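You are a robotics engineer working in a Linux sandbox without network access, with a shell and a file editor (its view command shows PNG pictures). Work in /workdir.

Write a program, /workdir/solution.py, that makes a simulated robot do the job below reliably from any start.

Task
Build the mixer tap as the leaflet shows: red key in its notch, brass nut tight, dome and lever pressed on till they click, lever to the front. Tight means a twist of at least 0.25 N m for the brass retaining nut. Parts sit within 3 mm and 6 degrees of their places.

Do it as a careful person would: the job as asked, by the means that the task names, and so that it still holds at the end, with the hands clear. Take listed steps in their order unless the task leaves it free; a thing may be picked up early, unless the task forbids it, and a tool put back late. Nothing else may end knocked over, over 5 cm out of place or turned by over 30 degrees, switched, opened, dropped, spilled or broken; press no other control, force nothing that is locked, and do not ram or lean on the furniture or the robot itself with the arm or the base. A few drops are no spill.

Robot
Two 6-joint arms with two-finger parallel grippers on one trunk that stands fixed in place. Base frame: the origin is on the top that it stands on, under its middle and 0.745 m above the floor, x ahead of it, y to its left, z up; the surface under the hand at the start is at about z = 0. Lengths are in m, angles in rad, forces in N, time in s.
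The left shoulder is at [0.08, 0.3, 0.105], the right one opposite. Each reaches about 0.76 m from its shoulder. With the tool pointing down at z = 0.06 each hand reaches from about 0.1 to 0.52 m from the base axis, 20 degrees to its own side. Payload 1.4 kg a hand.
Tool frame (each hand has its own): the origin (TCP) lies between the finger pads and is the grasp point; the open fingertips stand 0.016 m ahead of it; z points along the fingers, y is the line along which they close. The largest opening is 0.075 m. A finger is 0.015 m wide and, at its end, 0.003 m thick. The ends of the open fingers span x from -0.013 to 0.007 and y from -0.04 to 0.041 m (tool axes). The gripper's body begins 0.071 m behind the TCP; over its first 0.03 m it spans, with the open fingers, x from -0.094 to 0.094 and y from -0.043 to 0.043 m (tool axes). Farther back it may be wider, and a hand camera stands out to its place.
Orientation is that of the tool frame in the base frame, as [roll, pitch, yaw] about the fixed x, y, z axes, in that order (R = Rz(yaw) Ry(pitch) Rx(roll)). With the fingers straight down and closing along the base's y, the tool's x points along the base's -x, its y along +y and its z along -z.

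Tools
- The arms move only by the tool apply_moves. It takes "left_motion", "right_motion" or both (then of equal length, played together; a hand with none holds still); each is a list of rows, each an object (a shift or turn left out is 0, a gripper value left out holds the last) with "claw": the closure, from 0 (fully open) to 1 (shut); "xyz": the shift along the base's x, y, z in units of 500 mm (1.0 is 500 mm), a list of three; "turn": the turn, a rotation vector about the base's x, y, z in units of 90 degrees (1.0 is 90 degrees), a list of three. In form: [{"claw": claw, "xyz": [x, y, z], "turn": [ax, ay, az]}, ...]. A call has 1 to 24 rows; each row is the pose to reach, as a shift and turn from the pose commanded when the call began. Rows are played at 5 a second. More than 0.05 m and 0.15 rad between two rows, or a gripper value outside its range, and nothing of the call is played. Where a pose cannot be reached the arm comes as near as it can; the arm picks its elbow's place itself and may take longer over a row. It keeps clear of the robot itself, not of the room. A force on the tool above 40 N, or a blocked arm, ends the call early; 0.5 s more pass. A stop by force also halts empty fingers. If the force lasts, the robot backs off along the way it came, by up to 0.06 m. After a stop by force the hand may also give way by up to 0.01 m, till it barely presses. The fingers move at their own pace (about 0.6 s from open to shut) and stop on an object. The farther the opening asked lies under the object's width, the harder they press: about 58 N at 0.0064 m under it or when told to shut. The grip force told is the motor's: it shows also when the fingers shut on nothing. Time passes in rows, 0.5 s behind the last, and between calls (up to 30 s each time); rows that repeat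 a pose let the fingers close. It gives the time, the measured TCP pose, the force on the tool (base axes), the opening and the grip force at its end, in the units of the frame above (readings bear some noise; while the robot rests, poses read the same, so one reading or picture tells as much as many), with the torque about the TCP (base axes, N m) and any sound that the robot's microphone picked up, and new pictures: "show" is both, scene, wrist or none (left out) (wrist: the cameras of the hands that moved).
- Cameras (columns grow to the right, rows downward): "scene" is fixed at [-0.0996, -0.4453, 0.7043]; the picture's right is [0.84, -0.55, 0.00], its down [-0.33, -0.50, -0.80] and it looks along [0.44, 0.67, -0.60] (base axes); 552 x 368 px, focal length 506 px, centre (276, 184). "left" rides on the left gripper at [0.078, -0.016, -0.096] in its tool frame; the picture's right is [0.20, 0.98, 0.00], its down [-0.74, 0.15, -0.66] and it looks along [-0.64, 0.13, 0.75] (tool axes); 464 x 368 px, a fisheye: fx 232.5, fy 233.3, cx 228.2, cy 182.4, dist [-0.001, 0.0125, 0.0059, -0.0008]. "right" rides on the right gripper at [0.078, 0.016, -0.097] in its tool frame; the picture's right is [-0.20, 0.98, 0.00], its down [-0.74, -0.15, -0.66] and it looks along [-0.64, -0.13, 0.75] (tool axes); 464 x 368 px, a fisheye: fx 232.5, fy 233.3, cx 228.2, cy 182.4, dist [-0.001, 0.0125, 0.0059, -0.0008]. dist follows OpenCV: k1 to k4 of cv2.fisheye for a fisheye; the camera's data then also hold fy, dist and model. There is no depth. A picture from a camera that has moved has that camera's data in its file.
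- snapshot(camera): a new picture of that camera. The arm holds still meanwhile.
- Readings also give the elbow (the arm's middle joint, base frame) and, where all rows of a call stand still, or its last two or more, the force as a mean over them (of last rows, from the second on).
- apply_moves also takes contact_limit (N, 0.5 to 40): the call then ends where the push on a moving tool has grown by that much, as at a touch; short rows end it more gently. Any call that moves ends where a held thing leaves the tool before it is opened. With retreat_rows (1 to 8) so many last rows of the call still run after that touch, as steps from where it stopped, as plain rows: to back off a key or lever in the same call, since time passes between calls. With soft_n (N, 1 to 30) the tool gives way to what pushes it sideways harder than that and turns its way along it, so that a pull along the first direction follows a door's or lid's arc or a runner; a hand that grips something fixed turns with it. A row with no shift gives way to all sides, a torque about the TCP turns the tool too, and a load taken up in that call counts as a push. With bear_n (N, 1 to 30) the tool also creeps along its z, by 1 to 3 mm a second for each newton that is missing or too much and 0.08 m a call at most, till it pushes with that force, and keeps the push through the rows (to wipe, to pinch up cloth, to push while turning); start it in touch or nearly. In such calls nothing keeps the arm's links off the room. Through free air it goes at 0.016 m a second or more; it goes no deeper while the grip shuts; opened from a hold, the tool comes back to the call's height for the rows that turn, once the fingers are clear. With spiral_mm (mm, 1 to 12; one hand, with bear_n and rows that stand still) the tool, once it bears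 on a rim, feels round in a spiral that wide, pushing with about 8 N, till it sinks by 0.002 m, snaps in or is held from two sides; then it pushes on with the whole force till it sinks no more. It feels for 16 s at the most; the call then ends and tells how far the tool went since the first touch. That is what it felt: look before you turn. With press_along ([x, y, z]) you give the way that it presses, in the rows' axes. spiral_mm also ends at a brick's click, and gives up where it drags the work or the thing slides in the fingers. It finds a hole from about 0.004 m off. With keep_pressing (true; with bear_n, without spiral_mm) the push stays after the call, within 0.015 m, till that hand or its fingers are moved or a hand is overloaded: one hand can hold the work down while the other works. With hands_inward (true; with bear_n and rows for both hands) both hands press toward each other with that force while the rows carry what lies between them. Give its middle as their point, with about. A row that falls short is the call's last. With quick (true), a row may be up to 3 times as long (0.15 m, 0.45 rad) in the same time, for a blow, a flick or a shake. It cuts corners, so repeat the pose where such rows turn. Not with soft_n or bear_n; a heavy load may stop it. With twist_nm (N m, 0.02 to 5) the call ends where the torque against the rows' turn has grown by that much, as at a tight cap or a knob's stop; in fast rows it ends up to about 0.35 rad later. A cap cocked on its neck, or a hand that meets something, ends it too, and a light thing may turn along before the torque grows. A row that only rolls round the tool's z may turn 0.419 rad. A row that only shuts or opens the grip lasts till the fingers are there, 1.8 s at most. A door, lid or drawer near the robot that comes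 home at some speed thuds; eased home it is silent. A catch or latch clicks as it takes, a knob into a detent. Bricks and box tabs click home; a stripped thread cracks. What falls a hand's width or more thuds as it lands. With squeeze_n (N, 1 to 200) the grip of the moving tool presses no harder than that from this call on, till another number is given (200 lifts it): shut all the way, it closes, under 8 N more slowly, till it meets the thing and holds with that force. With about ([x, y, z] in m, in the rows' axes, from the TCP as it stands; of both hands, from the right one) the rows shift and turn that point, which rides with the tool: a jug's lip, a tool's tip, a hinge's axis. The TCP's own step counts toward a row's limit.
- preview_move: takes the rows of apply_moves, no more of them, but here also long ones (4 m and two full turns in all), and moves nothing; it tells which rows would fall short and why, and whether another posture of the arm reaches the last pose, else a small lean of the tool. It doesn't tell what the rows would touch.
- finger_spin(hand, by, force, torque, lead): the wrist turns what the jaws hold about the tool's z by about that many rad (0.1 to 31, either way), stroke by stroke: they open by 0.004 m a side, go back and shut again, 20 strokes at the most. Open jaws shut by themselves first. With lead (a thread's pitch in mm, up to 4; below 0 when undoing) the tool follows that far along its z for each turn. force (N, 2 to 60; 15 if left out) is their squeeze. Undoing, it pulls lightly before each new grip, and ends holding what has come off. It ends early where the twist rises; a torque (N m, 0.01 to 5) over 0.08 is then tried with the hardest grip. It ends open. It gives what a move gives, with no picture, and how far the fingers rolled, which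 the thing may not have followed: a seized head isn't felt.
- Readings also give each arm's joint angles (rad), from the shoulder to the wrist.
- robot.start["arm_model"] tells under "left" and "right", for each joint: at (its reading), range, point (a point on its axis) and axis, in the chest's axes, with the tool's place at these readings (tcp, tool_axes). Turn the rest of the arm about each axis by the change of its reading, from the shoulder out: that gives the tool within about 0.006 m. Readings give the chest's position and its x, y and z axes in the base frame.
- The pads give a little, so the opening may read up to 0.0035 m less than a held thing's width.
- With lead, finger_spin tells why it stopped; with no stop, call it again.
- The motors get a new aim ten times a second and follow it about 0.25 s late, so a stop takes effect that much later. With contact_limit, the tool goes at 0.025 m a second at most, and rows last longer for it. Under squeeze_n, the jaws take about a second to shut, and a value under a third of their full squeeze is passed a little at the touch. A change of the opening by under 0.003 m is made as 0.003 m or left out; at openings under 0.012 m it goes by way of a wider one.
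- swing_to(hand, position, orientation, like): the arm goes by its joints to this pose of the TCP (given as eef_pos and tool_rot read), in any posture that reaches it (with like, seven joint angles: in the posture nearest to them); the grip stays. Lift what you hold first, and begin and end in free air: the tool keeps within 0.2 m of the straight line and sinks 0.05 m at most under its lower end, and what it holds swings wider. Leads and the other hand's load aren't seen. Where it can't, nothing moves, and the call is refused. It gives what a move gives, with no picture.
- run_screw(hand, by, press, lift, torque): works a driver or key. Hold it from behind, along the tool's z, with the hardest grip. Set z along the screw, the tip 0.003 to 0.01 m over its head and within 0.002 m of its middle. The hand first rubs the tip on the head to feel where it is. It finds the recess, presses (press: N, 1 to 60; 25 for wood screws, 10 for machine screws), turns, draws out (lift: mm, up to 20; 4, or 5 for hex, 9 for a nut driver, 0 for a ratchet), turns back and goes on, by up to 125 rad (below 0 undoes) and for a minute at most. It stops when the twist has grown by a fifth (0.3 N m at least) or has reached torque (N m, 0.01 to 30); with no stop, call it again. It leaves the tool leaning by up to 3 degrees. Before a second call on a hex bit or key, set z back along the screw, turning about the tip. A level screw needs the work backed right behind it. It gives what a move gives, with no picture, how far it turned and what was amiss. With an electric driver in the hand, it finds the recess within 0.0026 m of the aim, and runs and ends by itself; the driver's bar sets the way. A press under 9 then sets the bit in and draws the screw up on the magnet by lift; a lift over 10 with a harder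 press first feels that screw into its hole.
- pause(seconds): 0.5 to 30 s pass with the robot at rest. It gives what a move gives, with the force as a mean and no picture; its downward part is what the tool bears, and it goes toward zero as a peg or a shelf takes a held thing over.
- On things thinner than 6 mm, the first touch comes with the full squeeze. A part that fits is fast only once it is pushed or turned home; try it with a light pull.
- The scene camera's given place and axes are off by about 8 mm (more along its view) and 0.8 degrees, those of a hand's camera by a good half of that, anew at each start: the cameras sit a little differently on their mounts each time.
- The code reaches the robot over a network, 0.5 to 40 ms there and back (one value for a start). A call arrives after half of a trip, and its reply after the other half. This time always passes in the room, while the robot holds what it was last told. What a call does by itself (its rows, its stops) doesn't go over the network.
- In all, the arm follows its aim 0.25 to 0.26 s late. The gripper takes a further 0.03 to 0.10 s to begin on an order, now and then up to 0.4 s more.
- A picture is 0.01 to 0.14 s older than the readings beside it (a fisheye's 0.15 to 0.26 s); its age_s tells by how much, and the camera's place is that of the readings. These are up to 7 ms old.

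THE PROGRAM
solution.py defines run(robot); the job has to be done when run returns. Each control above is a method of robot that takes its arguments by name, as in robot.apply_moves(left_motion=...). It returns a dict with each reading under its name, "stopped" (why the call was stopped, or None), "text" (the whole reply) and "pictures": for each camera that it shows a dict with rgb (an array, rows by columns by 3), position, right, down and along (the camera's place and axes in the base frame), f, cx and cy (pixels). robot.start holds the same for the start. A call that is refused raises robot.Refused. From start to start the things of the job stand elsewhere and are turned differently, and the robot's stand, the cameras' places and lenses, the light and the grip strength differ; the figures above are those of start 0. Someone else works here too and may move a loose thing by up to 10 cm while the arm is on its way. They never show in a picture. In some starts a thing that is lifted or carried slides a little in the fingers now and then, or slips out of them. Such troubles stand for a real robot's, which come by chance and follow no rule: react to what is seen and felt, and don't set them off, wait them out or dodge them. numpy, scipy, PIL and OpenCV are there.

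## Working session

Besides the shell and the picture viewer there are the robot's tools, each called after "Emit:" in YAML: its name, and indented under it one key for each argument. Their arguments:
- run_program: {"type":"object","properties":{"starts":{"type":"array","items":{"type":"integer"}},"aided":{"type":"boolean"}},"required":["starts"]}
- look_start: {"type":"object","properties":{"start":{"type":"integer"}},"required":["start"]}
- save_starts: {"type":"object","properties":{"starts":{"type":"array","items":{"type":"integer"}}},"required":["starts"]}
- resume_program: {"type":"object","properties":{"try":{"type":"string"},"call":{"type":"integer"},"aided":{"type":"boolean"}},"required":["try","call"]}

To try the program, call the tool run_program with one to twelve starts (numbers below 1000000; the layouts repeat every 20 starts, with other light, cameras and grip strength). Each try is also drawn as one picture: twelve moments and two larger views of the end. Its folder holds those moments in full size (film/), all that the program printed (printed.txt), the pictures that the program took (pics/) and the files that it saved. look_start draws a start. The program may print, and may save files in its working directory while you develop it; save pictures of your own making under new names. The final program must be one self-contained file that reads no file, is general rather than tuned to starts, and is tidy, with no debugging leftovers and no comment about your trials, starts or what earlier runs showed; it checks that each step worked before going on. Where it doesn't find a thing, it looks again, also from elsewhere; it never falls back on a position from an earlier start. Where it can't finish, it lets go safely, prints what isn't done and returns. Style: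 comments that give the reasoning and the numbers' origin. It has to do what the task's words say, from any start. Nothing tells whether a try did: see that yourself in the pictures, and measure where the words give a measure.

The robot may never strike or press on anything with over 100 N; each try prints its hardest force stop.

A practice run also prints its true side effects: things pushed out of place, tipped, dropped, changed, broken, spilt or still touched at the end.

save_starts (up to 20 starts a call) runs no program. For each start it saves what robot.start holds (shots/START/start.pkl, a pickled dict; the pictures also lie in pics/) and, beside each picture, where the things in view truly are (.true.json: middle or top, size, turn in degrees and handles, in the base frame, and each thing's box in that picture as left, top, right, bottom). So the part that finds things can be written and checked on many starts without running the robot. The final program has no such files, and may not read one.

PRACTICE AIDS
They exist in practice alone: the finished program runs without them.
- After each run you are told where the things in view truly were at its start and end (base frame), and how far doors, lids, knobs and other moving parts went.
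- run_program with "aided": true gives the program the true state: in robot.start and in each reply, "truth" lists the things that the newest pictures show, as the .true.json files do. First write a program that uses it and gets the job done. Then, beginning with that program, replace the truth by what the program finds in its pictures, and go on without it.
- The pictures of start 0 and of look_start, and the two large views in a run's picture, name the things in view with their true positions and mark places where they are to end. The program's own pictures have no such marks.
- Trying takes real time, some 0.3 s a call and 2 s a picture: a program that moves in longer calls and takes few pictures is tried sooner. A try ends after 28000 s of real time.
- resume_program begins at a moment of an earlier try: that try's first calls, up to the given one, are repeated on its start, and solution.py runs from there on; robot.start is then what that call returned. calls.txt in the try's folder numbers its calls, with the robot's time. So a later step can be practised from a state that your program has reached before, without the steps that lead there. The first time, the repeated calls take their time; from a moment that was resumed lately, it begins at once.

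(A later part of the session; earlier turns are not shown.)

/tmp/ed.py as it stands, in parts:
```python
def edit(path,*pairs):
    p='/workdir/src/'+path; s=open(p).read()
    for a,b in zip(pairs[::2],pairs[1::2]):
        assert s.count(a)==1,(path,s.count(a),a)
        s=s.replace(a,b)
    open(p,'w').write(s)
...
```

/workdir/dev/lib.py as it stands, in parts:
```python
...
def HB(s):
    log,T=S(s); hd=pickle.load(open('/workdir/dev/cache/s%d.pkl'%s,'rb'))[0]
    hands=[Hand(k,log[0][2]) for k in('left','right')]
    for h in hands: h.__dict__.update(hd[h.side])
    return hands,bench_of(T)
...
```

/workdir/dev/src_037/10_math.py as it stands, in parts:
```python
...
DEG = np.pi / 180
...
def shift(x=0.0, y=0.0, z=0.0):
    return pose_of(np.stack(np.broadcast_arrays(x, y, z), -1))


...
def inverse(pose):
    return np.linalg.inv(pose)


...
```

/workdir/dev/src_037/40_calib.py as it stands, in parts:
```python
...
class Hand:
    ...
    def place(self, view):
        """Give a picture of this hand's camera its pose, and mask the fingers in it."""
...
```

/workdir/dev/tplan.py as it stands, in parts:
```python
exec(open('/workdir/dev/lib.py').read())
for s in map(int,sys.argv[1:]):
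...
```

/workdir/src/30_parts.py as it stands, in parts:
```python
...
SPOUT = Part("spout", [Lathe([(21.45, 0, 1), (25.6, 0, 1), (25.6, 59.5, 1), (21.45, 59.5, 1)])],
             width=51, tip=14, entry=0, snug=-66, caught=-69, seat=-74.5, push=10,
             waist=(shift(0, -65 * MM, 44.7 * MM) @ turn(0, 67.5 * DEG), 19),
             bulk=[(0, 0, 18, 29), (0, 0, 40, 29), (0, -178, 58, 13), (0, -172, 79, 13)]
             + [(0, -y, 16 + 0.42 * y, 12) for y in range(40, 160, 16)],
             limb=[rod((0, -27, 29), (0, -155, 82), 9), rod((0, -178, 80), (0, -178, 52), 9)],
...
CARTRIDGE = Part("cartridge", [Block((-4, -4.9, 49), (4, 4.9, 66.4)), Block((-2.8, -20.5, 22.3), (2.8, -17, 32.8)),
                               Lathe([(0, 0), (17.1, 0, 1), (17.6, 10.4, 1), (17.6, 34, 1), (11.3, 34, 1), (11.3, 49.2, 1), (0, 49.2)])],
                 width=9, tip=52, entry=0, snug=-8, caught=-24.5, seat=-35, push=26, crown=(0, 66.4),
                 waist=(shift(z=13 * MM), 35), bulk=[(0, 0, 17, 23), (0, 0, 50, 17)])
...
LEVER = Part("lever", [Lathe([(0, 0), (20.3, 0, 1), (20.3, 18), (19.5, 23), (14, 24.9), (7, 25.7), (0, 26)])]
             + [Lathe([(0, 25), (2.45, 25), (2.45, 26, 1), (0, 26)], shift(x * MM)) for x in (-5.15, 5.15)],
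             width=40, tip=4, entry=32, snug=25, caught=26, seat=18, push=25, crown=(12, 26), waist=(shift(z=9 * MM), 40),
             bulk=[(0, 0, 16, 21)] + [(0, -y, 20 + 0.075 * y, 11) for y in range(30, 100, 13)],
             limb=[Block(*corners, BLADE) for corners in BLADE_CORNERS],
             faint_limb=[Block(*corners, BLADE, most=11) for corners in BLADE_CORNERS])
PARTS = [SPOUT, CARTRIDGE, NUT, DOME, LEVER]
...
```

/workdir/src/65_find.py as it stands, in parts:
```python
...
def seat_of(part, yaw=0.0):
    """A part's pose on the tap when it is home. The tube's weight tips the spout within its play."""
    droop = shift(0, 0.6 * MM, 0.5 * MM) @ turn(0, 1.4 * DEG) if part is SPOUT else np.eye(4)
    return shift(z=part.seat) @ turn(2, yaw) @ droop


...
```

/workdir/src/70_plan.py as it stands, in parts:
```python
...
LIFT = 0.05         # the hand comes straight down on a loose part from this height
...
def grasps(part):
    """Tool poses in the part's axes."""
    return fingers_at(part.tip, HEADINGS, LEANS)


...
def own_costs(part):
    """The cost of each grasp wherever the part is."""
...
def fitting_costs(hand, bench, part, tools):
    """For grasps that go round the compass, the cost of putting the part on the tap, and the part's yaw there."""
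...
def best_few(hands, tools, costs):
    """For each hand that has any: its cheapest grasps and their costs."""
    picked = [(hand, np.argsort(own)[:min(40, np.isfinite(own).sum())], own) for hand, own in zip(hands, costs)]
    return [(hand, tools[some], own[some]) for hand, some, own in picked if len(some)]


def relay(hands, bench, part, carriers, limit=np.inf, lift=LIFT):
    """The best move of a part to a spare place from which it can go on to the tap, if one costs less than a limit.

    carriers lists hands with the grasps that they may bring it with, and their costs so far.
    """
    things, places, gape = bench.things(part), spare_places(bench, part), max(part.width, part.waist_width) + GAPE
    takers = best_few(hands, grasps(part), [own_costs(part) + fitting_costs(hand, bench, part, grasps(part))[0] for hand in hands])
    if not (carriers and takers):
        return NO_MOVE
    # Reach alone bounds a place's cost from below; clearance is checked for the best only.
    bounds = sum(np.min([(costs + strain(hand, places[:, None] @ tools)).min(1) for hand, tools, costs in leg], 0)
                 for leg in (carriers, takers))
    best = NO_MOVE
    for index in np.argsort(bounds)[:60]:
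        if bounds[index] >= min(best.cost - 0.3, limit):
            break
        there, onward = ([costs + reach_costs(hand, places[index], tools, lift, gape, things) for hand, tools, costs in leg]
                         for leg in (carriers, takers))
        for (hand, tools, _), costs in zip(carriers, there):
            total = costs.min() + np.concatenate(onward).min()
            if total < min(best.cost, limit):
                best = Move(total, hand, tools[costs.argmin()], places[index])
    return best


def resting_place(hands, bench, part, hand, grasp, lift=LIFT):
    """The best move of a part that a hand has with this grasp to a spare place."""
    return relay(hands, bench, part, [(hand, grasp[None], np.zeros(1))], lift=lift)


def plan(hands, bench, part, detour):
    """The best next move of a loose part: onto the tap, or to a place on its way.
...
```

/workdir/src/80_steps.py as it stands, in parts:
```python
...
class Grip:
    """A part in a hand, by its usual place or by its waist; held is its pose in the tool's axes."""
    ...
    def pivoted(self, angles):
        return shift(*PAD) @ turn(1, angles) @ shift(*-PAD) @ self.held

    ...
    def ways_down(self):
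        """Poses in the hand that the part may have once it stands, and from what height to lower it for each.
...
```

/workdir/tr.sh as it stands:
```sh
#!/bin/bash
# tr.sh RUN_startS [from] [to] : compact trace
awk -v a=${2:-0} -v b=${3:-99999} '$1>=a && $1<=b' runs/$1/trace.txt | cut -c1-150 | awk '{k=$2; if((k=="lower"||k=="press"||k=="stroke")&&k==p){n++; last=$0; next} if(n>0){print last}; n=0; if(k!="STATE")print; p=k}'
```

```bash
cd /workdir; for r in 43 46 51 55 56 48; do echo "== $r"; awk '/PIVOT/{f=1} f' runs/039_start$r/trace.txt | grep -vE 'find (car|nut|dom|lev)|STATE| tap \[|see tap' | cut -c1-150 | awk '{k=$2; if((k=="lower"||k=="press")&&k==p){n++; last=$0; next} if(n>0){print last}; n=0; print; p=k}' | head -24; done
```

```text
== 43
48 PIVOT 
49 held [-0.8 -0.2 -0.4 0.2 -41.1 7.4] 0.46 T([0.419, 0.469, 0.113], -131.0, 58, -0.003)
50 tip back [13.2 0 1.1 0 35.4 0] 0.10
52 lower [-1.5 -1.4 9.8 -0.3 0.1 0.2] [-1.3 0 1.2] T([0.171, 0.078, 0.033], 173.0, 19, -0.047)
58 lower [-0.8 4.2 0.1 0.9 0.3 -0] [0.8 0.9 6.9] T([0.172, 0.071, 0.029], 172.0, 16, -0.046)
62 DOWN ([0.174, 0.073, 0.028], 172.0, 16, -0.045)
62 setback put down on purpose
95 find spout [163.1 -18.4 5.4 2.1 25.7 171.2] 0.61 1.00 T([0.174, 0.073, 0.028], 172.0, 16, -0.045)
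107 find spout [164.8 -17.6 5.3 0.6 25 169.2] 0.53 1.00 T([0.174, 0.073, 0.028], 172.0, 16, -0.045)
107 plan spout left 2.30 20.00 True False
110 see spout [-2.8 -0.1 0.3 1 2.2 2.3] 0.56 T([0.174, 0.073, 0.028], 172.0, 16, -0.045)
112 see spout [-0.7 0 0.6 -1 0.4 -0.2] 0.46 T([0.174, 0.073, 0.028], 172.0, 16, -0.045)
115 see spout [0.8 1 0.1 1.3 -0.3 1.5] 0.41 T([0.174, 0.073, 0.028], 172.0, 16, -0.045)
119 held [-2.4 0.1 1.2 1.3 -10.9 2.2] 0.41 T([0.168, 0.092, 0.058], 176.0, 21, -0.023)
121 held [2.2 -0.2 -1.3 -1 -1.5 -2.8] 0.39 T([0.155, -0.002, 0.079], -177.0, 17, 0.004)
124 lower [1.1 -0.2 7.2 -0.1 -0.1 -0.2] [-0.3 0.3 -2] T([0.159, -0.014, 0.036], 180.0, 15, -0.036)
128 lower [-0.3 0.5 1.1 0.3 0.2 -0.1] [-0.5 -2.2 1.6] T([0.16, -0.016, 0.03], 180.0, 15, -0.043)
131 plan spout left 1.68 24.00 True False
134 see spout [1 -0.1 -0.3 -0.3 0.8 1.3] 0.52 T([0.16, -0.015, 0.028], 180.0, 16, -0.045)
137 see spout [-0.8 0.4 0.5 -0.7 0.4 -0.6] 0.44 T([0.16, -0.015, 0.028], 180.0, 16, -0.045)
139 see spout [0.2 0.4 -0.1 0.7 0.3 1.3] 0.43 T([0.16, -0.015, 0.028], 180.0, 16, -0.045)
144 held [0.3 0.4 -1 0.2 -1.9 0.6] 0.40 T([0.156, 0.006, 0.064], 180.0, 14, -0.007)
146 held [-0.2 0.1 1 1.3 -7.3 0.1] 0.51 T([0.294, 0.15, 0.21], -126.0, 9, 0.149)
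146 setback the spout has slipped too far in the fingers
== 46
52 PIVOT 
53 held [0.4 -0.1 -0.3 -1.4 2.4 0.5] 0.28 T([0.341, 0.406, 0.112], -149.0, 69, 0.0)
53 setback the spout has slipped in the fingers
78 lower [-1.3 2.2 8.5 0.4 0.2 0] [-2.3 1.8 6.4] T([0.203, 0.065, 0.047], 144.0, 13, -0.009)
81 lower [-1.3 2.4 6.8 0.4 0.4 -0.3] [-3.6 4.5 7.8] T([0.204, 0.064, 0.046], 145.0, 12, -0.008)
117 find spout [148.7 2.5 -2.9 -0.4 2.8 141.6] 0.54 1.00 T([0.199, 0.068, 0.044], 142.0, 2, -0.006)
129 find spout [149.9 4.9 0.3 -0.5 0.8 140.6] 0.52 1.00 T([0.199, 0.068, 0.044], 142.0, 2, -0.006)
129 plan spout left 1.36 20.00 True False
132 see spout [-1.6 -2.1 0.1 -1 0.6 0.1] 0.60 T([0.199, 0.068, 0.044], 142.0, 2, -0.006)
135 see spout [-0.4 -0.2 -0.3 -0.2 0.7 0.2] 0.52 T([0.199, 0.068, 0.044], 142.0, 2, -0.006)
137 see spout [1.6 0.1 0.5 -0.5 -0.3 0.5] 0.52 T([0.199, 0.068, 0.044], 142.0, 2, -0.006)
142 held [0 0.3 -0.4 1.4 -0.5 0.2] 0.54 T([0.198, 0.069, 0.085], 142.0, 3, 0.035)
145 held [-0.8 0 0.4 -2.3 -17.1 -4.8] 0.57 T([0.322, 0.082, 0.193], -40.0, 17, 0.119)
145 setback the spout has slipped too far in the fingers
165 held [-0.2 -0 1.2 -0.3 -4.5 -2.9] 0.52 T([0.11, 0.072, 0.074], -147.0, 19, -0.005)
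168 lower [0.4 0.9 6.1 0.1 0.1 -0.2] [0.9 0.2 -1] T([0.122, 0.063, 0.034], -150.0, 16, -0.04)
172 lower [-0.4 -0.1 0.4 -0.1 0.2 0.1] [-0.5 -0.6 2.9] T([0.121, 0.063, 0.029], -150.0, 16, -0.044)
175 plan spout left 1.99 20.00 True False
178 see spout [0.3 -0.3 -0.9 0.3 -0.4 0.7] 0.60 T([0.122, 0.063, 0.028], -150.0, 16, -0.045)
181 see spout [-0.1 0.5 0.5 0 -0.4 -1.1] 0.53 T([0.122, 0.063, 0.028], -150.0, 16, -0.045)
183 see spout [0 0 0.2 -0.3 0.1 0.2] 0.50 T([0.122, 0.063, 0.028], -150.0, 16, -0.045)
186 held [0.8 0.4 -0.6 1.4 0.2 1.1] 0.53 T([0.114, 0.083, 0.067], -149.0, 14, -0.003)
188 held [-0.1 0.2 0.3 -0.7 -3 -0.3] 0.62 T([0.32, 0.077, 0.21], -42.0, 6, 0.154)
193 held [0 0.1 0.1 0 0.1 0.1] 0.62 T([0.321, 0.083, 0.198], -43.0, 1, 0.152)
== 51
51 PIVOT 
52 held [-4.1 0 2.2 -0.4 -44.1 0.6] 0.61 T([0.362, 0.436, 0.116], 13.0, 58, -0.001)
54 tip back [17.8 0 3.3 0 40.4 -0] 0.12
56 lower [0 -4 8.2 -0.3 0 0.2] [-0.7 2.8 -0.5] T([0.127, 0.074, 0.031], -157.0, 18, -0.045)
62 lower [0.3 4 0.2 1.2 -0.1 0] [-2.4 4 5.3] T([0.131, 0.066, 0.029], -157.0, 16, -0.046)
66 DOWN ([0.132, 0.066, 0.029], -157.0, 16, -0.045)
66 setback put down on purpose
99 find spout [168.4 -17.1 4.6 4.8 -24.2 -154.4] 0.59 1.00 T([0.132, 0.066, 0.029], -157.0, 16, -0.045)
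114 find spout [169.7 -15.4 5.7 5.2 -23.3 -155.6] 0.59 1.00 T([0.132, 0.066, 0.029], -157.0, 16, -0.045)
114 plan spout left 2.36 24.00 True False
117 see spout [-0.7 0.4 0.5 0.2 1.2 0.4] 0.56 T([0.132, 0.066, 0.029], -157.0, 16, -0.045)
120 see spout [0.5 1.3 0.5 0.1 -0.8 0.4] 0.46 T([0.132, 0.066, 0.029], -157.0, 16, -0.045)
123 see spout [-0.5 0 0.2 -0.4 0.6 -0.8] 0.46 T([0.132, 0.066, 0.029], -157.0, 16, -0.045)
127 held [-0.5 0.5 -0.2 -1.2 0.3 -1.9] 0.50 T([0.125, 0.09, 0.069], -157.0, 13, -0.001)
129 held [0.2 0.2 -0 -1 0.3 -2.1] 0.57 T([0.326, 0.163, 0.216], -92.0, 2, 0.167)
132 held [0.3 0.1 -0.1 0.5 0.1 0.6] 0.60 T([0.325, 0.177, 0.2], -94.0, 1, 0.154)
136 held [-0.3 -0 0.3 0.1 0 -0.2] 0.62 T([0.325, 0.177, 0.194], -93.0, 1, 0.147)
140 lower [-0.3 0.2 2.6 -0.3 0.1 0.2] [5.2 -2.9 0.5] T([0.325, 0.174, 0.191], -93.0, 1, 0.145)
162 lower [0.7 -0.9 -67.1 -0.1 0 -0.1] [-0.6 -0.3 -2.2] T([0.324, 0.175, 0.122], -93.0, 1, 0.075)
163 press [0.6 -1 -67.3 -0.1 0 -0.1] [4.1 -2 -0.9] 0.00 T([0.324, 0.175, 0.121], -93.0, 1, 0.075)
170 press [0.3 -0 -73.6 0.1 -0.1 0] [-1.2 -0.6 8.3] 10.00 T([0.324, 0.175, 0.115], -93.0, 1, 0.068)
174 on tap spout [-0.3 0.7 -74.1 1.4 -0.4 -2.9] 0.65 [-0.2 0.7 -74.2 1.5 -0.6 -2.9] 0.66 T([0.323, 0.175, 0.113], -93.0, 1, 0.065)
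== 55
112 PIVOT 
113 held [-0.3 0.2 3.4 0 -54.7 0.4] 0.59 T([0.352, 0.366, 0.111], -11.0, 70, -0.002)
114 tip back [10.4 0 3.1 0 27.1 0] 0.09
116 lower [0.1 -3.2 13.6 -0.9 -0 -0.6] [0.2 0.9 -0.6] T([0.35, 0.315, 0.043], -78.0, 19, -0.036)
121 lower [-1.3 -3.1 5.1 -0.6 0.4 0.1] [-1.3 1 3.7] T([0.351, 0.315, 0.038], -77.0, 16, -0.036)
125 DOWN ([0.351, 0.313, 0.038], -76.0, 15, -0.034)
125 setback put down on purpose
158 find spout [440.5 331.6 15.3 13.5 -9.8 -82.7] 0.42 1.00 T([0.351, 0.313, 0.038], -76.0, 15, -0.034)
170 find spout [439.8 332.4 16.7 13.1 -11.2 -74] 0.55 1.00 T([0.351, 0.313, 0.038], -76.0, 15, -0.034)
170 plan spout left 1.28 20.00 True False
173 see spout [-1.7 -0.4 -0.9 -0.1 1 -0.3] 0.63 T([0.351, 0.313, 0.038], -76.0, 15, -0.034)
179 see spout [-0.6 -0.5 0.9 0.2 0 0.1] 0.56 T([0.351, 0.313, 0.038], -76.0, 15, -0.034)
184 see spout [0.5 0.4 0.1 0 -0.2 -0] 0.53 T([0.351, 0.313, 0.038], -76.0, 15, -0.034)
187 held [0.1 0.5 -0.6 -0.4 0.1 -0.9] 0.59 T([0.332, 0.31, 0.08], -76.0, 13, 0.011)
189 held [0.3 0.3 -0.1 -0.1 0.3 -1.5] 0.63 T([0.334, 0.173, 0.216], -169.0, 3, 0.165)
192 held [0.1 0.1 0.1 -0 0.1 -0.2] 0.63 T([0.332, 0.174, 0.199], -170.0, 1, 0.151)
195 held [-0.1 0 0.1 0 -0.1 -0] 0.63 T([0.333, 0.173, 0.193], -171.0, 1, 0.146)
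196 lower [-1.1 0.1 3.1 0.1 0.1 0.1] [1.9 -1.9 -0.4] T([0.333, 0.173, 0.191], -171.0, 1, 0.144)
218 lower [0.6 -0.4 -66.4 -0.1 -0.1 -0] [-2.5 1.7 -1.1] T([0.329, 0.174, 0.12], -169.0, 1, 0.072)
219 press [1 -0.3 -67.2 -0.2 -0.2 -0.1] [-0.9 1.8 1.8] 0.00 T([0.329, 0.174, 0.12], -169.0, 1, 0.071)
226 press [-0.6 0 -73.4 -0 -0 -0] [-1.9 1.1 10.2] 10.00 T([0.329, 0.173, 0.115], -168.0, 0, 0.069)
230 on tap spout [0.1 0.4 -72.8 1.5 -0.2 -1.7] 0.62 [-0 0.7 -74.3 0.3 -0.2 -1.3] 0.64 T([0.329, 0.174, 0.114], -169.0, 1, 0.066)
== 56
48 PIVOT 
49 held [-0.5 0.7 1.9 0.8 -28.5 4.4] 0.43 T([0.263, 0.426, 0.113], -24.0, 54, -0.002)
50 tip back [10.9 0 0.7 0 28.2 -0] 0.10
52 lower [-0 -0.5 9.9 -0.2 0.1 -0.3] [5.6 0.5 0.2] T([0.32, 0.362, 0.042], -91.0, 19, -0.036)
57 lower [-0.6 -1.1 1.1 -0.2 0.1 0.1] [0.7 -0.5 5.5] T([0.322, 0.363, 0.038], -91.0, 16, -0.037)
61 DOWN ([0.322, 0.364, 0.038], -90.0, 16, -0.036)
61 setback put down on purpose
94 find spout [414.6 363.6 16.7 13.5 -13.4 -89.7] 0.41 1.00 T([0.322, 0.364, 0.038], -90.0, 16, -0.036)
110 find spout [414.3 363 14.2 13 -13.9 -89.4] 0.49 1.00 T([0.322, 0.364, 0.038], -90.0, 16, -0.036)
110 plan spout left 2.16 24.00 True False
113 see spout [-2.1 -0.9 2.9 -0.1 0.8 -0.3] 0.48 T([0.322, 0.364, 0.038], -90.0, 16, -0.036)
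115 see spout [0 -0.2 -0 -0.1 -0 -0.1] 0.42 T([0.322, 0.364, 0.038], -90.0, 16, -0.036)
119 see spout [1.7 2.4 -1.4 0.9 0.4 0.8] 0.37 T([0.322, 0.364, 0.038], -90.0, 16, -0.036)
125 held [2.1 0.4 -1.1 1.2 -0.5 -1] 0.39 T([0.297, 0.36, 0.075], -90.0, 14, 0.005)
127 held [0.7 0.3 -0.9 -2.1 0.6 -3.2] 0.50 T([0.258, 0.19, 0.223], -91.0, 2, 0.173)
130 held [1 0 -0.5 1.8 -0.5 0.6] 0.52 T([0.249, 0.192, 0.199], -94.0, 1, 0.152)
135 held [-0.2 0.1 0.1 0 -0 -0.2] 0.49 T([0.251, 0.19, 0.194], -93.0, 2, 0.147)
137 lower [1.1 0.5 2.8 -0.1 -0.1 -0.1] [4 -2.1 -0.5] T([0.251, 0.189, 0.193], -93.0, 2, 0.145)
157 lower [0.8 -0.4 -50.9 0.2 -0.2 -0.1] [-2.2 1.5 -1.4] T([0.249, 0.19, 0.139], -93.0, 2, 0.092)
158 held [-0.3 0 0.2 -0.4 0.6 -0.2] 0.51 T([0.249, 0.19, 0.139], -93.0, 2, 0.092)
159 dab [0.3 -0.5 -53.1 -0.4 -0.1 0.5] [-1.4 0.1 -0.2] [-0.5 0.75] T([0.249, 0.19, 0.137], -93.0, 2, 0.09)
160 lower [0.2 0.4 -56.7 0.2 -0.2 -0.1] [-2 -0.2 0.6] T([0.249, 0.191, 0.133], -94.0, 2, 0.086)
166 lower [0.4 -0 -69.1 0.2 0 -0.1] [-0.6 0.6 1.5] T([0.249, 0.19, 0.121], -93.0, 1, 0.074)
167 press [-0.9 0.5 -69.8 0 0.1 0.2] [-2.7 1.6 0.4] 0.00 T([0.249, 0.19, 0.12], -93.0, 1, 0.074)
== 48
79 PIVOT 
80 held [1.3 -0.8 8.1 -0.7 48.9 -2.6] 0.42 T([0.442, 0.457, 0.105], 28.0, 62, -0.012)
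81 tip back [-15.7 0 11.8 -0 -45.3 0] 0.13
83 lower [1.2 -1.9 13.3 -1 0.2 0.4] [-3 -0.9 -4.3] T([0.382, 0.383, 0.045], 87.0, 21, -0.037)
91 lower [0.5 0.9 -2 -0.3 -0.4 -0.3] [0.6 0.2 4.6] T([0.375, 0.377, 0.038], 82.0, 16, -0.037)
95 DOWN ([0.376, 0.379, 0.038], 81.0, 16, -0.036)
95 setback put down on purpose
128 find spout [287.8 390.6 18.9 15 9.7 87.7] 0.42 1.00 T([0.376, 0.379, 0.038], 81.0, 16, -0.036)
140 find spout [287.6 390.8 16.8 14.6 10.5 79.4] 0.52 1.00 T([0.376, 0.379, 0.038], 81.0, 16, -0.036)
140 plan spout left 3.81 20.00 True False
143 see spout [2 2.2 -2.7 1.1 -0.7 -0.3] 0.46 T([0.376, 0.379, 0.038], 81.0, 16, -0.036)
147 see spout [-2.4 -2.7 2.2 -2.6 1.3 0.6] 0.42 T([0.376, 0.379, 0.038], 81.0, 16, -0.036)
150 see spout [-0.3 0.4 0 0.2 0.1 0.1] 0.45 T([0.376, 0.379, 0.038], 81.0, 16, -0.036)
153 held [1 0 0.2 -0.5 11.5 -2.6] 0.63 T([0.384, 0.382, 0.06], 84.0, 29, -0.033)
155 held [0.7 0.1 0.7 -0.5 12.8 0.2] 0.63 T([0.446, 0.159, 0.188], 50.0, 14, 0.118)
159 held [-0 -0.1 -0.9 0.5 -2.2 -0.2] 0.55 T([0.451, 0.152, 0.204], 48.0, 2, 0.153)
165 held [0 -0.1 -0.5 -0.5 -1.7 -0.4] 0.51 T([0.454, 0.152, 0.195], 48.0, 0, 0.149)
170 lower [0.3 0.1 1.5 0.1 -0.2 0] [2.1 0.8 -2.1] T([0.452, 0.15, 0.188], 48.0, 2, 0.139)
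183 lower [-0.7 0.8 -32.6 -0.1 0.1 0.3] [-5.4 3.2 0] T([0.452, 0.151, 0.153], 48.0, 3, 0.102)
184 held [-0.1 0 0.5 -0.2 2.5 0.3] 0.71 T([0.452, 0.151, 0.153], 48.0, 3, 0.102)
185 dab [-0.7 1.4 -42.5 1.4 0.7 -0] [-1.5 1.7 1.4] [0 -0.25] T([0.451, 0.151, 0.145], 48.0, 2, 0.095)
186 lower [-0 -1 -50.2 0 0.1 -0.2] [2.8 1.4 -0.2] T([0.451, 0.151, 0.139], 48.0, 1, 0.092)
195 lower [-0.1 -1 -68 -0.3 -0.2 0.1] [1.5 0.4 -1] T([0.451, 0.151, 0.121], 48.0, 0, 0.075)
196 press [0.6 0.2 -69.5 0.1 0.1 0.1] [2.4 0.8 -1.6] 0.00 T([0.45, 0.151, 0.12], 48.0, 1, 0.073)
```

Emit:
resume_program:
  try: "036_start49"
  call: 345
  aided: true

```text
start 49: the program ran to its end; ended at 1130 s after 195 calls; force stops 0; side effects: tap cartridge was dropped, not set down; tap spout was dropped, not set down; picture: runs/040_start49/film.png
truly, at the start (base frame, m): granite offcut with the tap body middle [0.277, 0.183, 0.078], turned 106.0 degrees; swivel spout middle [0.376, 0.501, 0.037], turned -170.0 degrees; tap cartridge middle [0.442, 0.015, 0.043], turned 70.0 degrees; brass retaining nut middle [0.411, -0.069, 0.016], turned 135.0 degrees; chrome dome middle [0.305, -0.09, 0.023], turned -90.0 degrees; tap lever middle [0.287, -0.017, 0.025], turned -80.0 degrees; tap kit board middle [0.335, 0.21, 0.032], turned -90.0 degrees; mixer tap leaflet middle [0.595, 0.17, 0.133], turned -90.0 degrees
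truly, at the end (base frame, m): granite offcut with the tap body middle [0.277, 0.183, 0.078], turned 107.0 degrees; swivel spout middle [0.313, 0.192, 0.113], turned 106.0 degrees; tap cartridge middle [0.236, 0.171, 0.143], turned 106.0 degrees; brass retaining nut middle [0.411, -0.069, 0.016], turned 135.0 degrees; chrome dome middle [0.305, -0.09, 0.023], turned -90.0 degrees; tap lever middle [0.404, 0.411, 0.025], turned 119.0 degrees; tap kit board middle [0.335, 0.21, 0.032], turned -90.0 degrees; mixer tap leaflet middle [0.595, 0.17, 0.133], turned -90.0 degrees
Setback: the cartridge is not where it was
cartridge home
real 401 s
```

```bash
cd /workdir; ./tr.sh 040_start49 | grep -vE 'find (nut|dom|lev)| tap \[' | head -70
```

```text
345 plan lever aside 46.94
348 see lever [0.6 -1.6 -1.9 0 0 1.3] 0.40 T([0.287, -0.017, 0.025], -80.0, 1, 0.009)
350 see lever [-0.4 0.1 0.6 0 0 0] 0.35 T([0.287, -0.017, 0.025], -80.0, 1, 0.009)
352 see lever [-0.7 -0.3 -0.1 0 0 -0.1] 0.36 T([0.287, -0.017, 0.025], -80.0, 1, 0.009)
355 held [-0.6 0.1 0.7 0.1 -2.6 0.1] 0.37 T([0.286, -0.017, 0.066], -81.0, 2, 0.049)
358 held [-0.3 0.2 0.2 0 -0.4 0] 0.35 T([0.404, 0.407, 0.079], 118.0, 3, 0.06)
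360 lower [0.6 -0.6 6.4 -0.1 -0.2 0.2] [-1.4 -1.4 -0.7] T([0.406, 0.412, 0.03], 119.0, 3, 0.011)
365 lower [-0 0.2 0.4 -0.3 0 0.2] [-0.3 -0.7 5.4] T([0.405, 0.411, 0.024], 119.0, 2, 0.006)
368 plan cartridge left 21.06 135.00 True True
371 see cartridge [1.6 0.5 -0.8 -0.5 -2 -1.1] 0.56 T([0.346, 0.026, 0.025], 76.0, 90, -0.001)
376 see cartridge [-0.9 -0.3 0.9 0.2 0.9 1.1] 0.49 T([0.346, 0.026, 0.025], 76.0, 90, -0.001)
378 see cartridge [0.7 -0.7 1.2 1.4 5.9 4.2] 0.51 T([0.346, 0.026, 0.025], 76.0, 90, -0.001)
385 held [1.3 0.8 -0.2 0.1 7 0.1] 0.60 T([0.344, 0.028, 0.07], 77.0, 91, 0.044)
385 meet 3.85 inf
387 held [0.4 0.3 0.2 0 2.7 0] 0.62 T([0.222, -0.009, 0.303], -29.0, 54, 0.268)
391 see cartridge [1.3 0.4 2.2 -2.5 -1.6 -3.9] 0.26 T([0.222, -0.009, 0.303], -29.0, 54, 0.268)
394 setback the cartridge is not where it was
410 meet 4.32 inf
412 held [-0.5 0 0.8 -0 -0.4 -0] 0.74 T([0.228, -0.081, 0.305], -28.0, 81, 0.275)
416 see cartridge [4.1 3.6 -4.6 2.6 -2 -4] 0.37 T([0.228, -0.081, 0.305], -28.0, 81, 0.275)
419 see cartridge [6.6 -0.8 0.7 -0 -1.5 -8.2] 0.39 T([0.228, -0.081, 0.305], -28.0, 81, 0.274)
421 see cartridge [-1 -0.1 0.1 -0 0.2 0.7] 0.38 T([0.228, -0.081, 0.305], -28.0, 81, 0.274)
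427 held [1.9 -0.8 -3.2 0.5 -0.2 -0.2] 0.50 T([0.229, -0.081, 0.3], -27.0, 81, 0.27)
430 held [1 -0.2 -1.4 0.2 -1.3 -0.1] 0.49 T([0.219, -0.064, 0.093], 121.0, 1, 0.059)
433 lower [-0.8 0.6 6.7 0.2 0 -0.1] [0.9 0.4 0.3] T([0.221, -0.062, 0.048], 121.0, 0, 0.015)
437 lower [-0.7 -0.8 0.8 0 0.1 -0.3] [0 0.7 6.7] T([0.221, -0.062, 0.043], 121.0, 0, 0.009)
470 find cartridge [219.7 -63.5 8.5 0 0 120] 0.49 0.9306177 T([0.221, -0.062, 0.043], 121.0, 0, 0.009)
483 find cartridge [219.8 -62.2 11.7 0 0 120] 0.56 1.5754586 T([0.221, -0.062, 0.043], 121.0, 0, 0.009)
483 plan cartridge left 5.46 36.00 True False
487 see cartridge [1.5 -0.1 -0.2 -1.3 -1.3 1.1] 0.57 T([0.221, -0.062, 0.043], 121.0, 0, 0.009)
490 see cartridge [-0.5 -0.6 -0.7 0 0.8 -0] 0.42 T([0.221, -0.062, 0.043], 121.0, 0, 0.009)
494 see cartridge [-0.1 0.4 -0 0.8 0.8 -0] 0.38 T([0.221, -0.062, 0.043], 121.0, 0, 0.009)
498 held [0.8 0.8 -1.9 -0.4 -1.1 0.3] 0.48 T([0.222, -0.059, 0.087], 121.0, 1, 0.053)
500 held [0.2 0.1 -0.1 -0.1 -0.6 0.1] 0.49 T([0.234, 0.17, 0.208], 106.0, 1, 0.174)
504 held [-0.3 -0 0.4 -0 1.4 -0] 0.48 T([0.238, 0.173, 0.19], 107.0, 1, 0.156)
508 held [-0.1 0 0.1 0 0.3 -0] 0.52 T([0.236, 0.17, 0.182], 106.0, 1, 0.148)
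510 lower [0.2 0.4 3.3 0.3 0.1 -0.1] [3.4 1.2 3.2] T([0.237, 0.172, 0.18], 107.0, 1, 0.146)
514 lower [0.3 -0.1 -8.8 0.2 -0 0.2] [-2.8 -0.1 -3.7] T([0.236, 0.171, 0.168], 107.0, 1, 0.134)
515 press [-0.2 0.6 -9.2 0.3 -0.2 0] [0.5 0.6 0] 0.00 T([0.236, 0.171, 0.168], 107.0, 1, 0.134)
536 press [-0.9 1.7 -37.3 0.3 0.3 0.2] [-5.2 0.6 28.4] 22.50 T([0.236, 0.171, 0.143], 107.0, 1, 0.109)
540 on tap cartridge [0.2 -0 -33.8 -0.4 0.2 4.2] 0.55 [0.2 -0.2 -32.7 -0.8 1.6 4.5] 0.57 T([0.236, 0.171, 0.143], 106.0, 1, 0.109)
```

View /workdir/runs/040_start49/film.png

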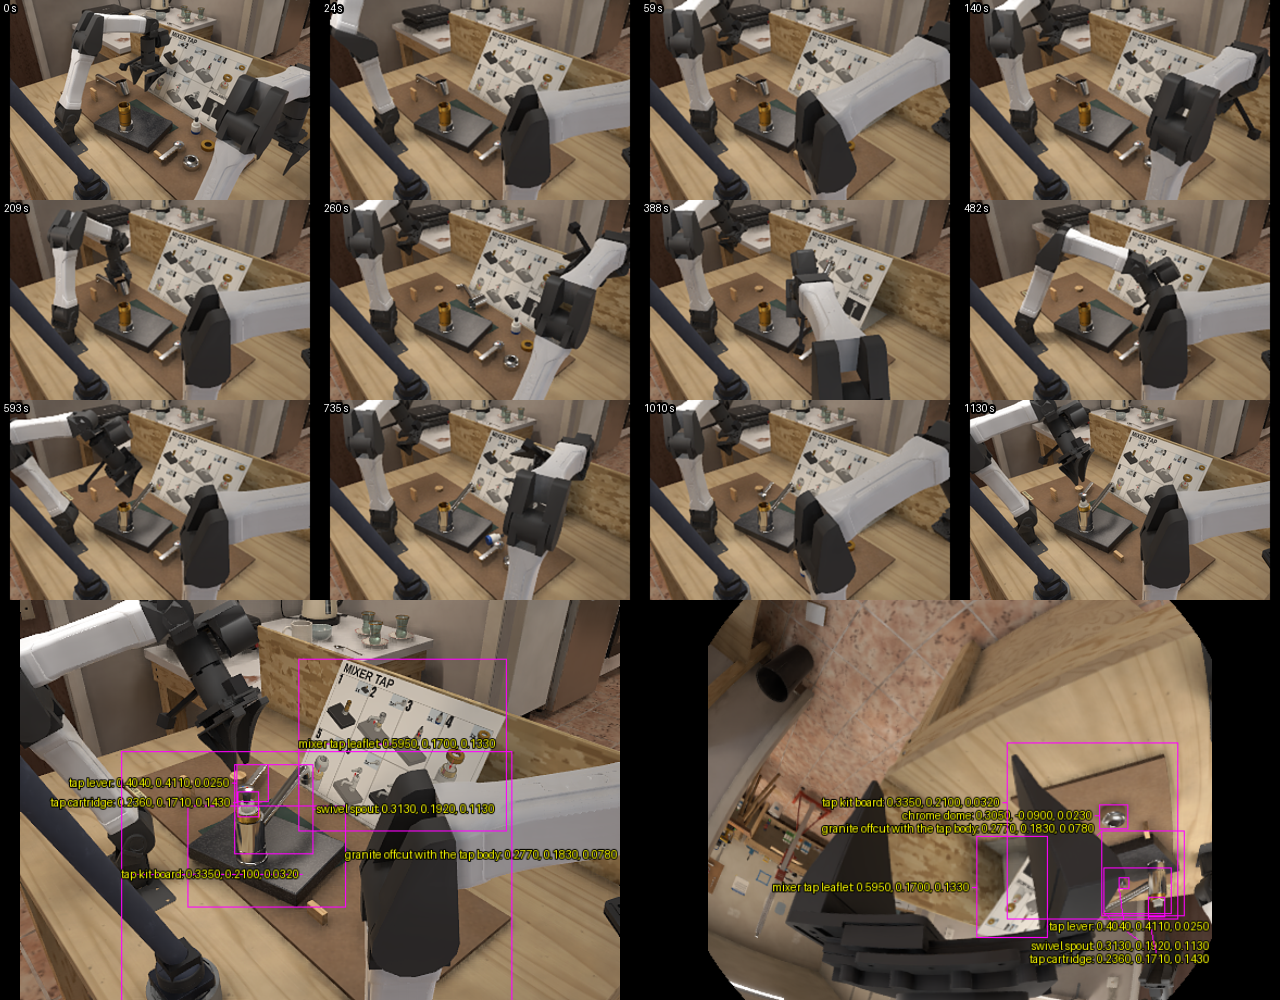

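```bash
cd /workdir; export OMP_NUM_THREADS=1; python3 - <<'E'
exec(open('/workdir/dev/ed.py').read())
edit('70_plan.py','''def relay(hands, bench, part, carriers, limit=np.inf, lift=LIFT):''','''def relay(hands, bench, part, carriers, limit=np.inf, lift=LIFT, dead_end=np.inf):''',
'''    carriers lists hands with the grasps that they may bring it with, and their costs so far.
''','''    carriers lists hands with the grasps that they may bring it with, and their costs so far.
    dead_end is the cost of a place from which it can be taken again, but not straight to the tap.
''',
'''    takers = best_few(hands, grasps(part), [own_costs(part) + fitting_costs(hand, bench, part, grasps(part))[0] for hand in hands])
''','''    fits = [np.minimum(fitting_costs(hand, bench, part, grasps(part))[0], dead_end) for hand in hands]
    takers = best_few(hands, grasps(part), own_costs(part) + fits)
''',
'''    """The best move of a part that a hand has with this grasp to a spare place."""
    return relay(hands, bench, part, [(hand, grasp[None], np.zeros(1))], lift=lift)
''','''    """The best move of a part that a hand has with this grasp to a spare place. A dead end is the last resort."""
    return relay(hands, bench, part, [(hand, grasp[None], np.zeros(1))], lift=lift, dead_end=40)
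''')
E
cat > dev/tdead.py <<'E'
exec(open('/workdir/dev/lib.py').read())
for s in map(int,sys.argv[1:]):
    hands,b=HB(s); row=[]
    for part in (SPOUT,CARTRIDGE,LEVER):
        bb=copy.copy(b); bb.loose=dict(b.loose); bb.fitted={}
        for p in PARTS[:PARTS.index(part)]:
            bb.loose.pop(p); bb.fitted[p]=seat_of(p)
        try: mv=plan(hands,bb,part,4)
        except Setback as e: row.append('noplan'); continue
        bb.loose.pop(part); o=''; t=time.time()
        g=Grip(None,mv.hand,part,inverse(mv.grasp)); h0=g.held
        for a in (-50,-25,0,25,50):
            g.held=h0; g.held=g.pivoted(a*DEG)
            for k,(held,lift) in enumerate(g.ways_down()):
                c=resting_place(hands,bb,part,mv.hand,inverse(held),lift).cost
                if np.isfinite(c): break
            o+=' %d:%2.0f'%(k,c)
        far=copy.copy(bb); far.tap=shift(0.5)@bb.tap
        o+=' far %2.0f'%resting_place(hands,far,part,mv.hand,mv.grasp).cost
        row.append('%s'%part.name[:3]+o+' %.0fs'%(time.time()-t))
    print(s,' | '.join(row),flush=True)
E
(python3 dev/tdead.py 0 1 2 3 4 5 6 7 8 9 > /tmp/a.txt & python3 dev/tdead.py 10 11 12 13 14 15 16 17 18 19 > /tmp/b.txt; wait); cat /tmp/a.txt /tmp/b.txt;  (python3 dev/tplan.py 0 1 2 3 4 5 6 7 8 9 > /tmp/pl_a.txt &  python3 dev/tplan.py 10 11 12 13 14 15 16 17 18 19 > /tmp/pl_b.txt; wait); cat /tmp/pl_a.txt /tmp/pl_b.txt | sed 's/ *[0-9]*s$//' | diff - /tmp/pl_after.txt
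```

```text
0 spo 0: 2 0: 1 0: 1 1: 1 3: 1 far 40 5s | car 1: 2 0: 2 0: 1 0: 2 0: 5 far 40 4s | lev 0: 2 0: 1 0: 1 0: 2 2: 1 far 40 6s
1 spo 0: 8 0: 3 0: 2 0: 3 0: 6 far 40 2s | car 0: 3 0: 2 0: 2 0: 3 0: 4 far 40 1s | lev 0: 4 0: 3 0: 3 0: 4 2: 4 far 40 3s
2 spo 0: 8 0: 2 0: 1 0: 2 0: 5 far 40 2s | car 0: 4 0: 2 0: 2 0: 2 1: 2 far 40 2s | lev 0: 5 0: 4 0: 4 0: 4 2: 4 far 40 7s
3 spo 0: 2 0: 1 0: 1 1: 2 3: 1 far 40 4s | car 0: 2 0: 1 0: 1 0: 2 1: 2 far 40 2s | lev 0: 2 0: 1 0: 1 1: 1 2: 1 far 40 7s
4 spo 0: 9 0: 2 0: 2 0: 3 2: 2 far 41 2s | car 0: 2 0: 2 0: 2 0: 2 0: 4 far 40 2s | lev 0: 4 0: 2 0: 2 0: 3 1:18 far 40 3s
5 spo 0: 3 0: 2 0: 1 0: 1 1: 1 far 40 2s | car 0: 4 0: 3 0: 2 0: 2 0: 4 far 40 2s | lev 0: 4 0: 3 0: 4 2: 4 3: 4 far 40 8s
6 spo 0: 2 0: 2 0: 2 1: 2 3: 2 far 40 4s | car 0: 3 0: 2 0: 2 0: 3 0: 6 far 40 2s | lev 0: 4 0: 3 0: 3 1: 3 2: 3 far 40 6s
7 spo 0: 8 0: 2 0: 1 0: 1 1: 1 far 40 2s | car 0: 3 0: 2 0: 2 0: 3 0: 3 far 40 1s | lev 0: 3 0: 3 0: 3 2: 3 3: 3 far 40 8s
8 spo 0: 5 0: 3 0: 2 0: 2 0: 5 far 40 2s | car 1: 1 0: 1 0: 1 0: 1 0: 5 far 40 2s | lev 1: 9 0: 9 0: 8 0: 9 1: 9 far 40 6s
9 spo 1: 3 0: 2 0: 1 0: 1 1: 6 far 40 2s | car 0: 4 0: 3 0: 4 0: 4 0:12 far 40 1s | lev 0: 6 0: 4 0: 4 0: 5 1: 6 far 40 3s
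10 spo 0: 3 0: 3 0: 4 0: 5 0: 5 far 40 2s | car 0: 3 0: 2 0: 2 0: 2 0: 3 far 40 2s | lev 0: 2 0: 2 0: 1 0: 2 1: 7 far 40 5s
11 spo 0: 3 0: 1 0: 1 1: 1 3: 1 far 40 5s | car 0: 2 0: 2 0: 3 0: 5 1: 5 far 40 2s | lev 0: 2 0: 1 0: 1 0: 2 2: 1 far 40 6s
12 spo 0: 9 0: 1 0: 1 0: 1 0: 3 far 40 2s | car 0: 2 0: 2 0: 2 0: 4 0:41 far 40 1s | lev 0: 5 0: 2 0: 1 0: 1 2: 1 far 40 5s
13 spo 0: 3 0: 1 0: 1 0: 2 2: 2 far 40 2s | car 0: 5 0: 2 0: 2 0: 2 0: 7 far 40 2s | lev 0: 2 0: 2 0: 2 0: 3 2: 2 far 40 6s
14 spo 0: 9 0: 1 0: 1 0: 2 0: 3 far 40 2s | car 0: 3 0: 3 0: 3 0: 4 0:10 far 40 2s | lev 0: 6 0: 3 0: 2 0: 2 2: 2 far 40 5s
15 spo 0: 3 0: 1 0: 2 1: 2 3: 2 far 40 3s | car 0: 5 0: 2 0: 2 0: 3 0: 7 far 40 2s | lev 0: 4 0: 2 0: 2 0: 3 2: 2 far 40 5s
16 spo 0: 3 0: 1 0: 2 1: 2 3: 2 far 41 3s | car 0: 7 0: 2 0: 1 0: 1 1: 1 far 40 2s | lev 0: 5 0: 1 0: 1 0: 3 2: 2 far 40 5s
17 spo 0: 4 0: 2 0: 4 0: 2 1: 2 far 41 2s | car 0: 2 0: 2 0: 3 0: 3 1: 3 far 40 2s | lev 0: 3 0: 2 0: 2 0: 3 2: 3 far 40 3s
18 spo 0: 2 0: 2 0: 9 1:10 3: 9 far 40 4s | car 0: 4 0: 3 0: 3 0: 3 1: 4 far 40 3s | noplan
19 spo 1: 2 0: 1 0: 1 0: 1 0: 3 far 40 3s | car 0: 3 0: 2 0: 1 0: 1 0: 3 far 40 2s | lev 0: 1 0: 1 0: 1 2: 1 3: 1 far 40 7s
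```

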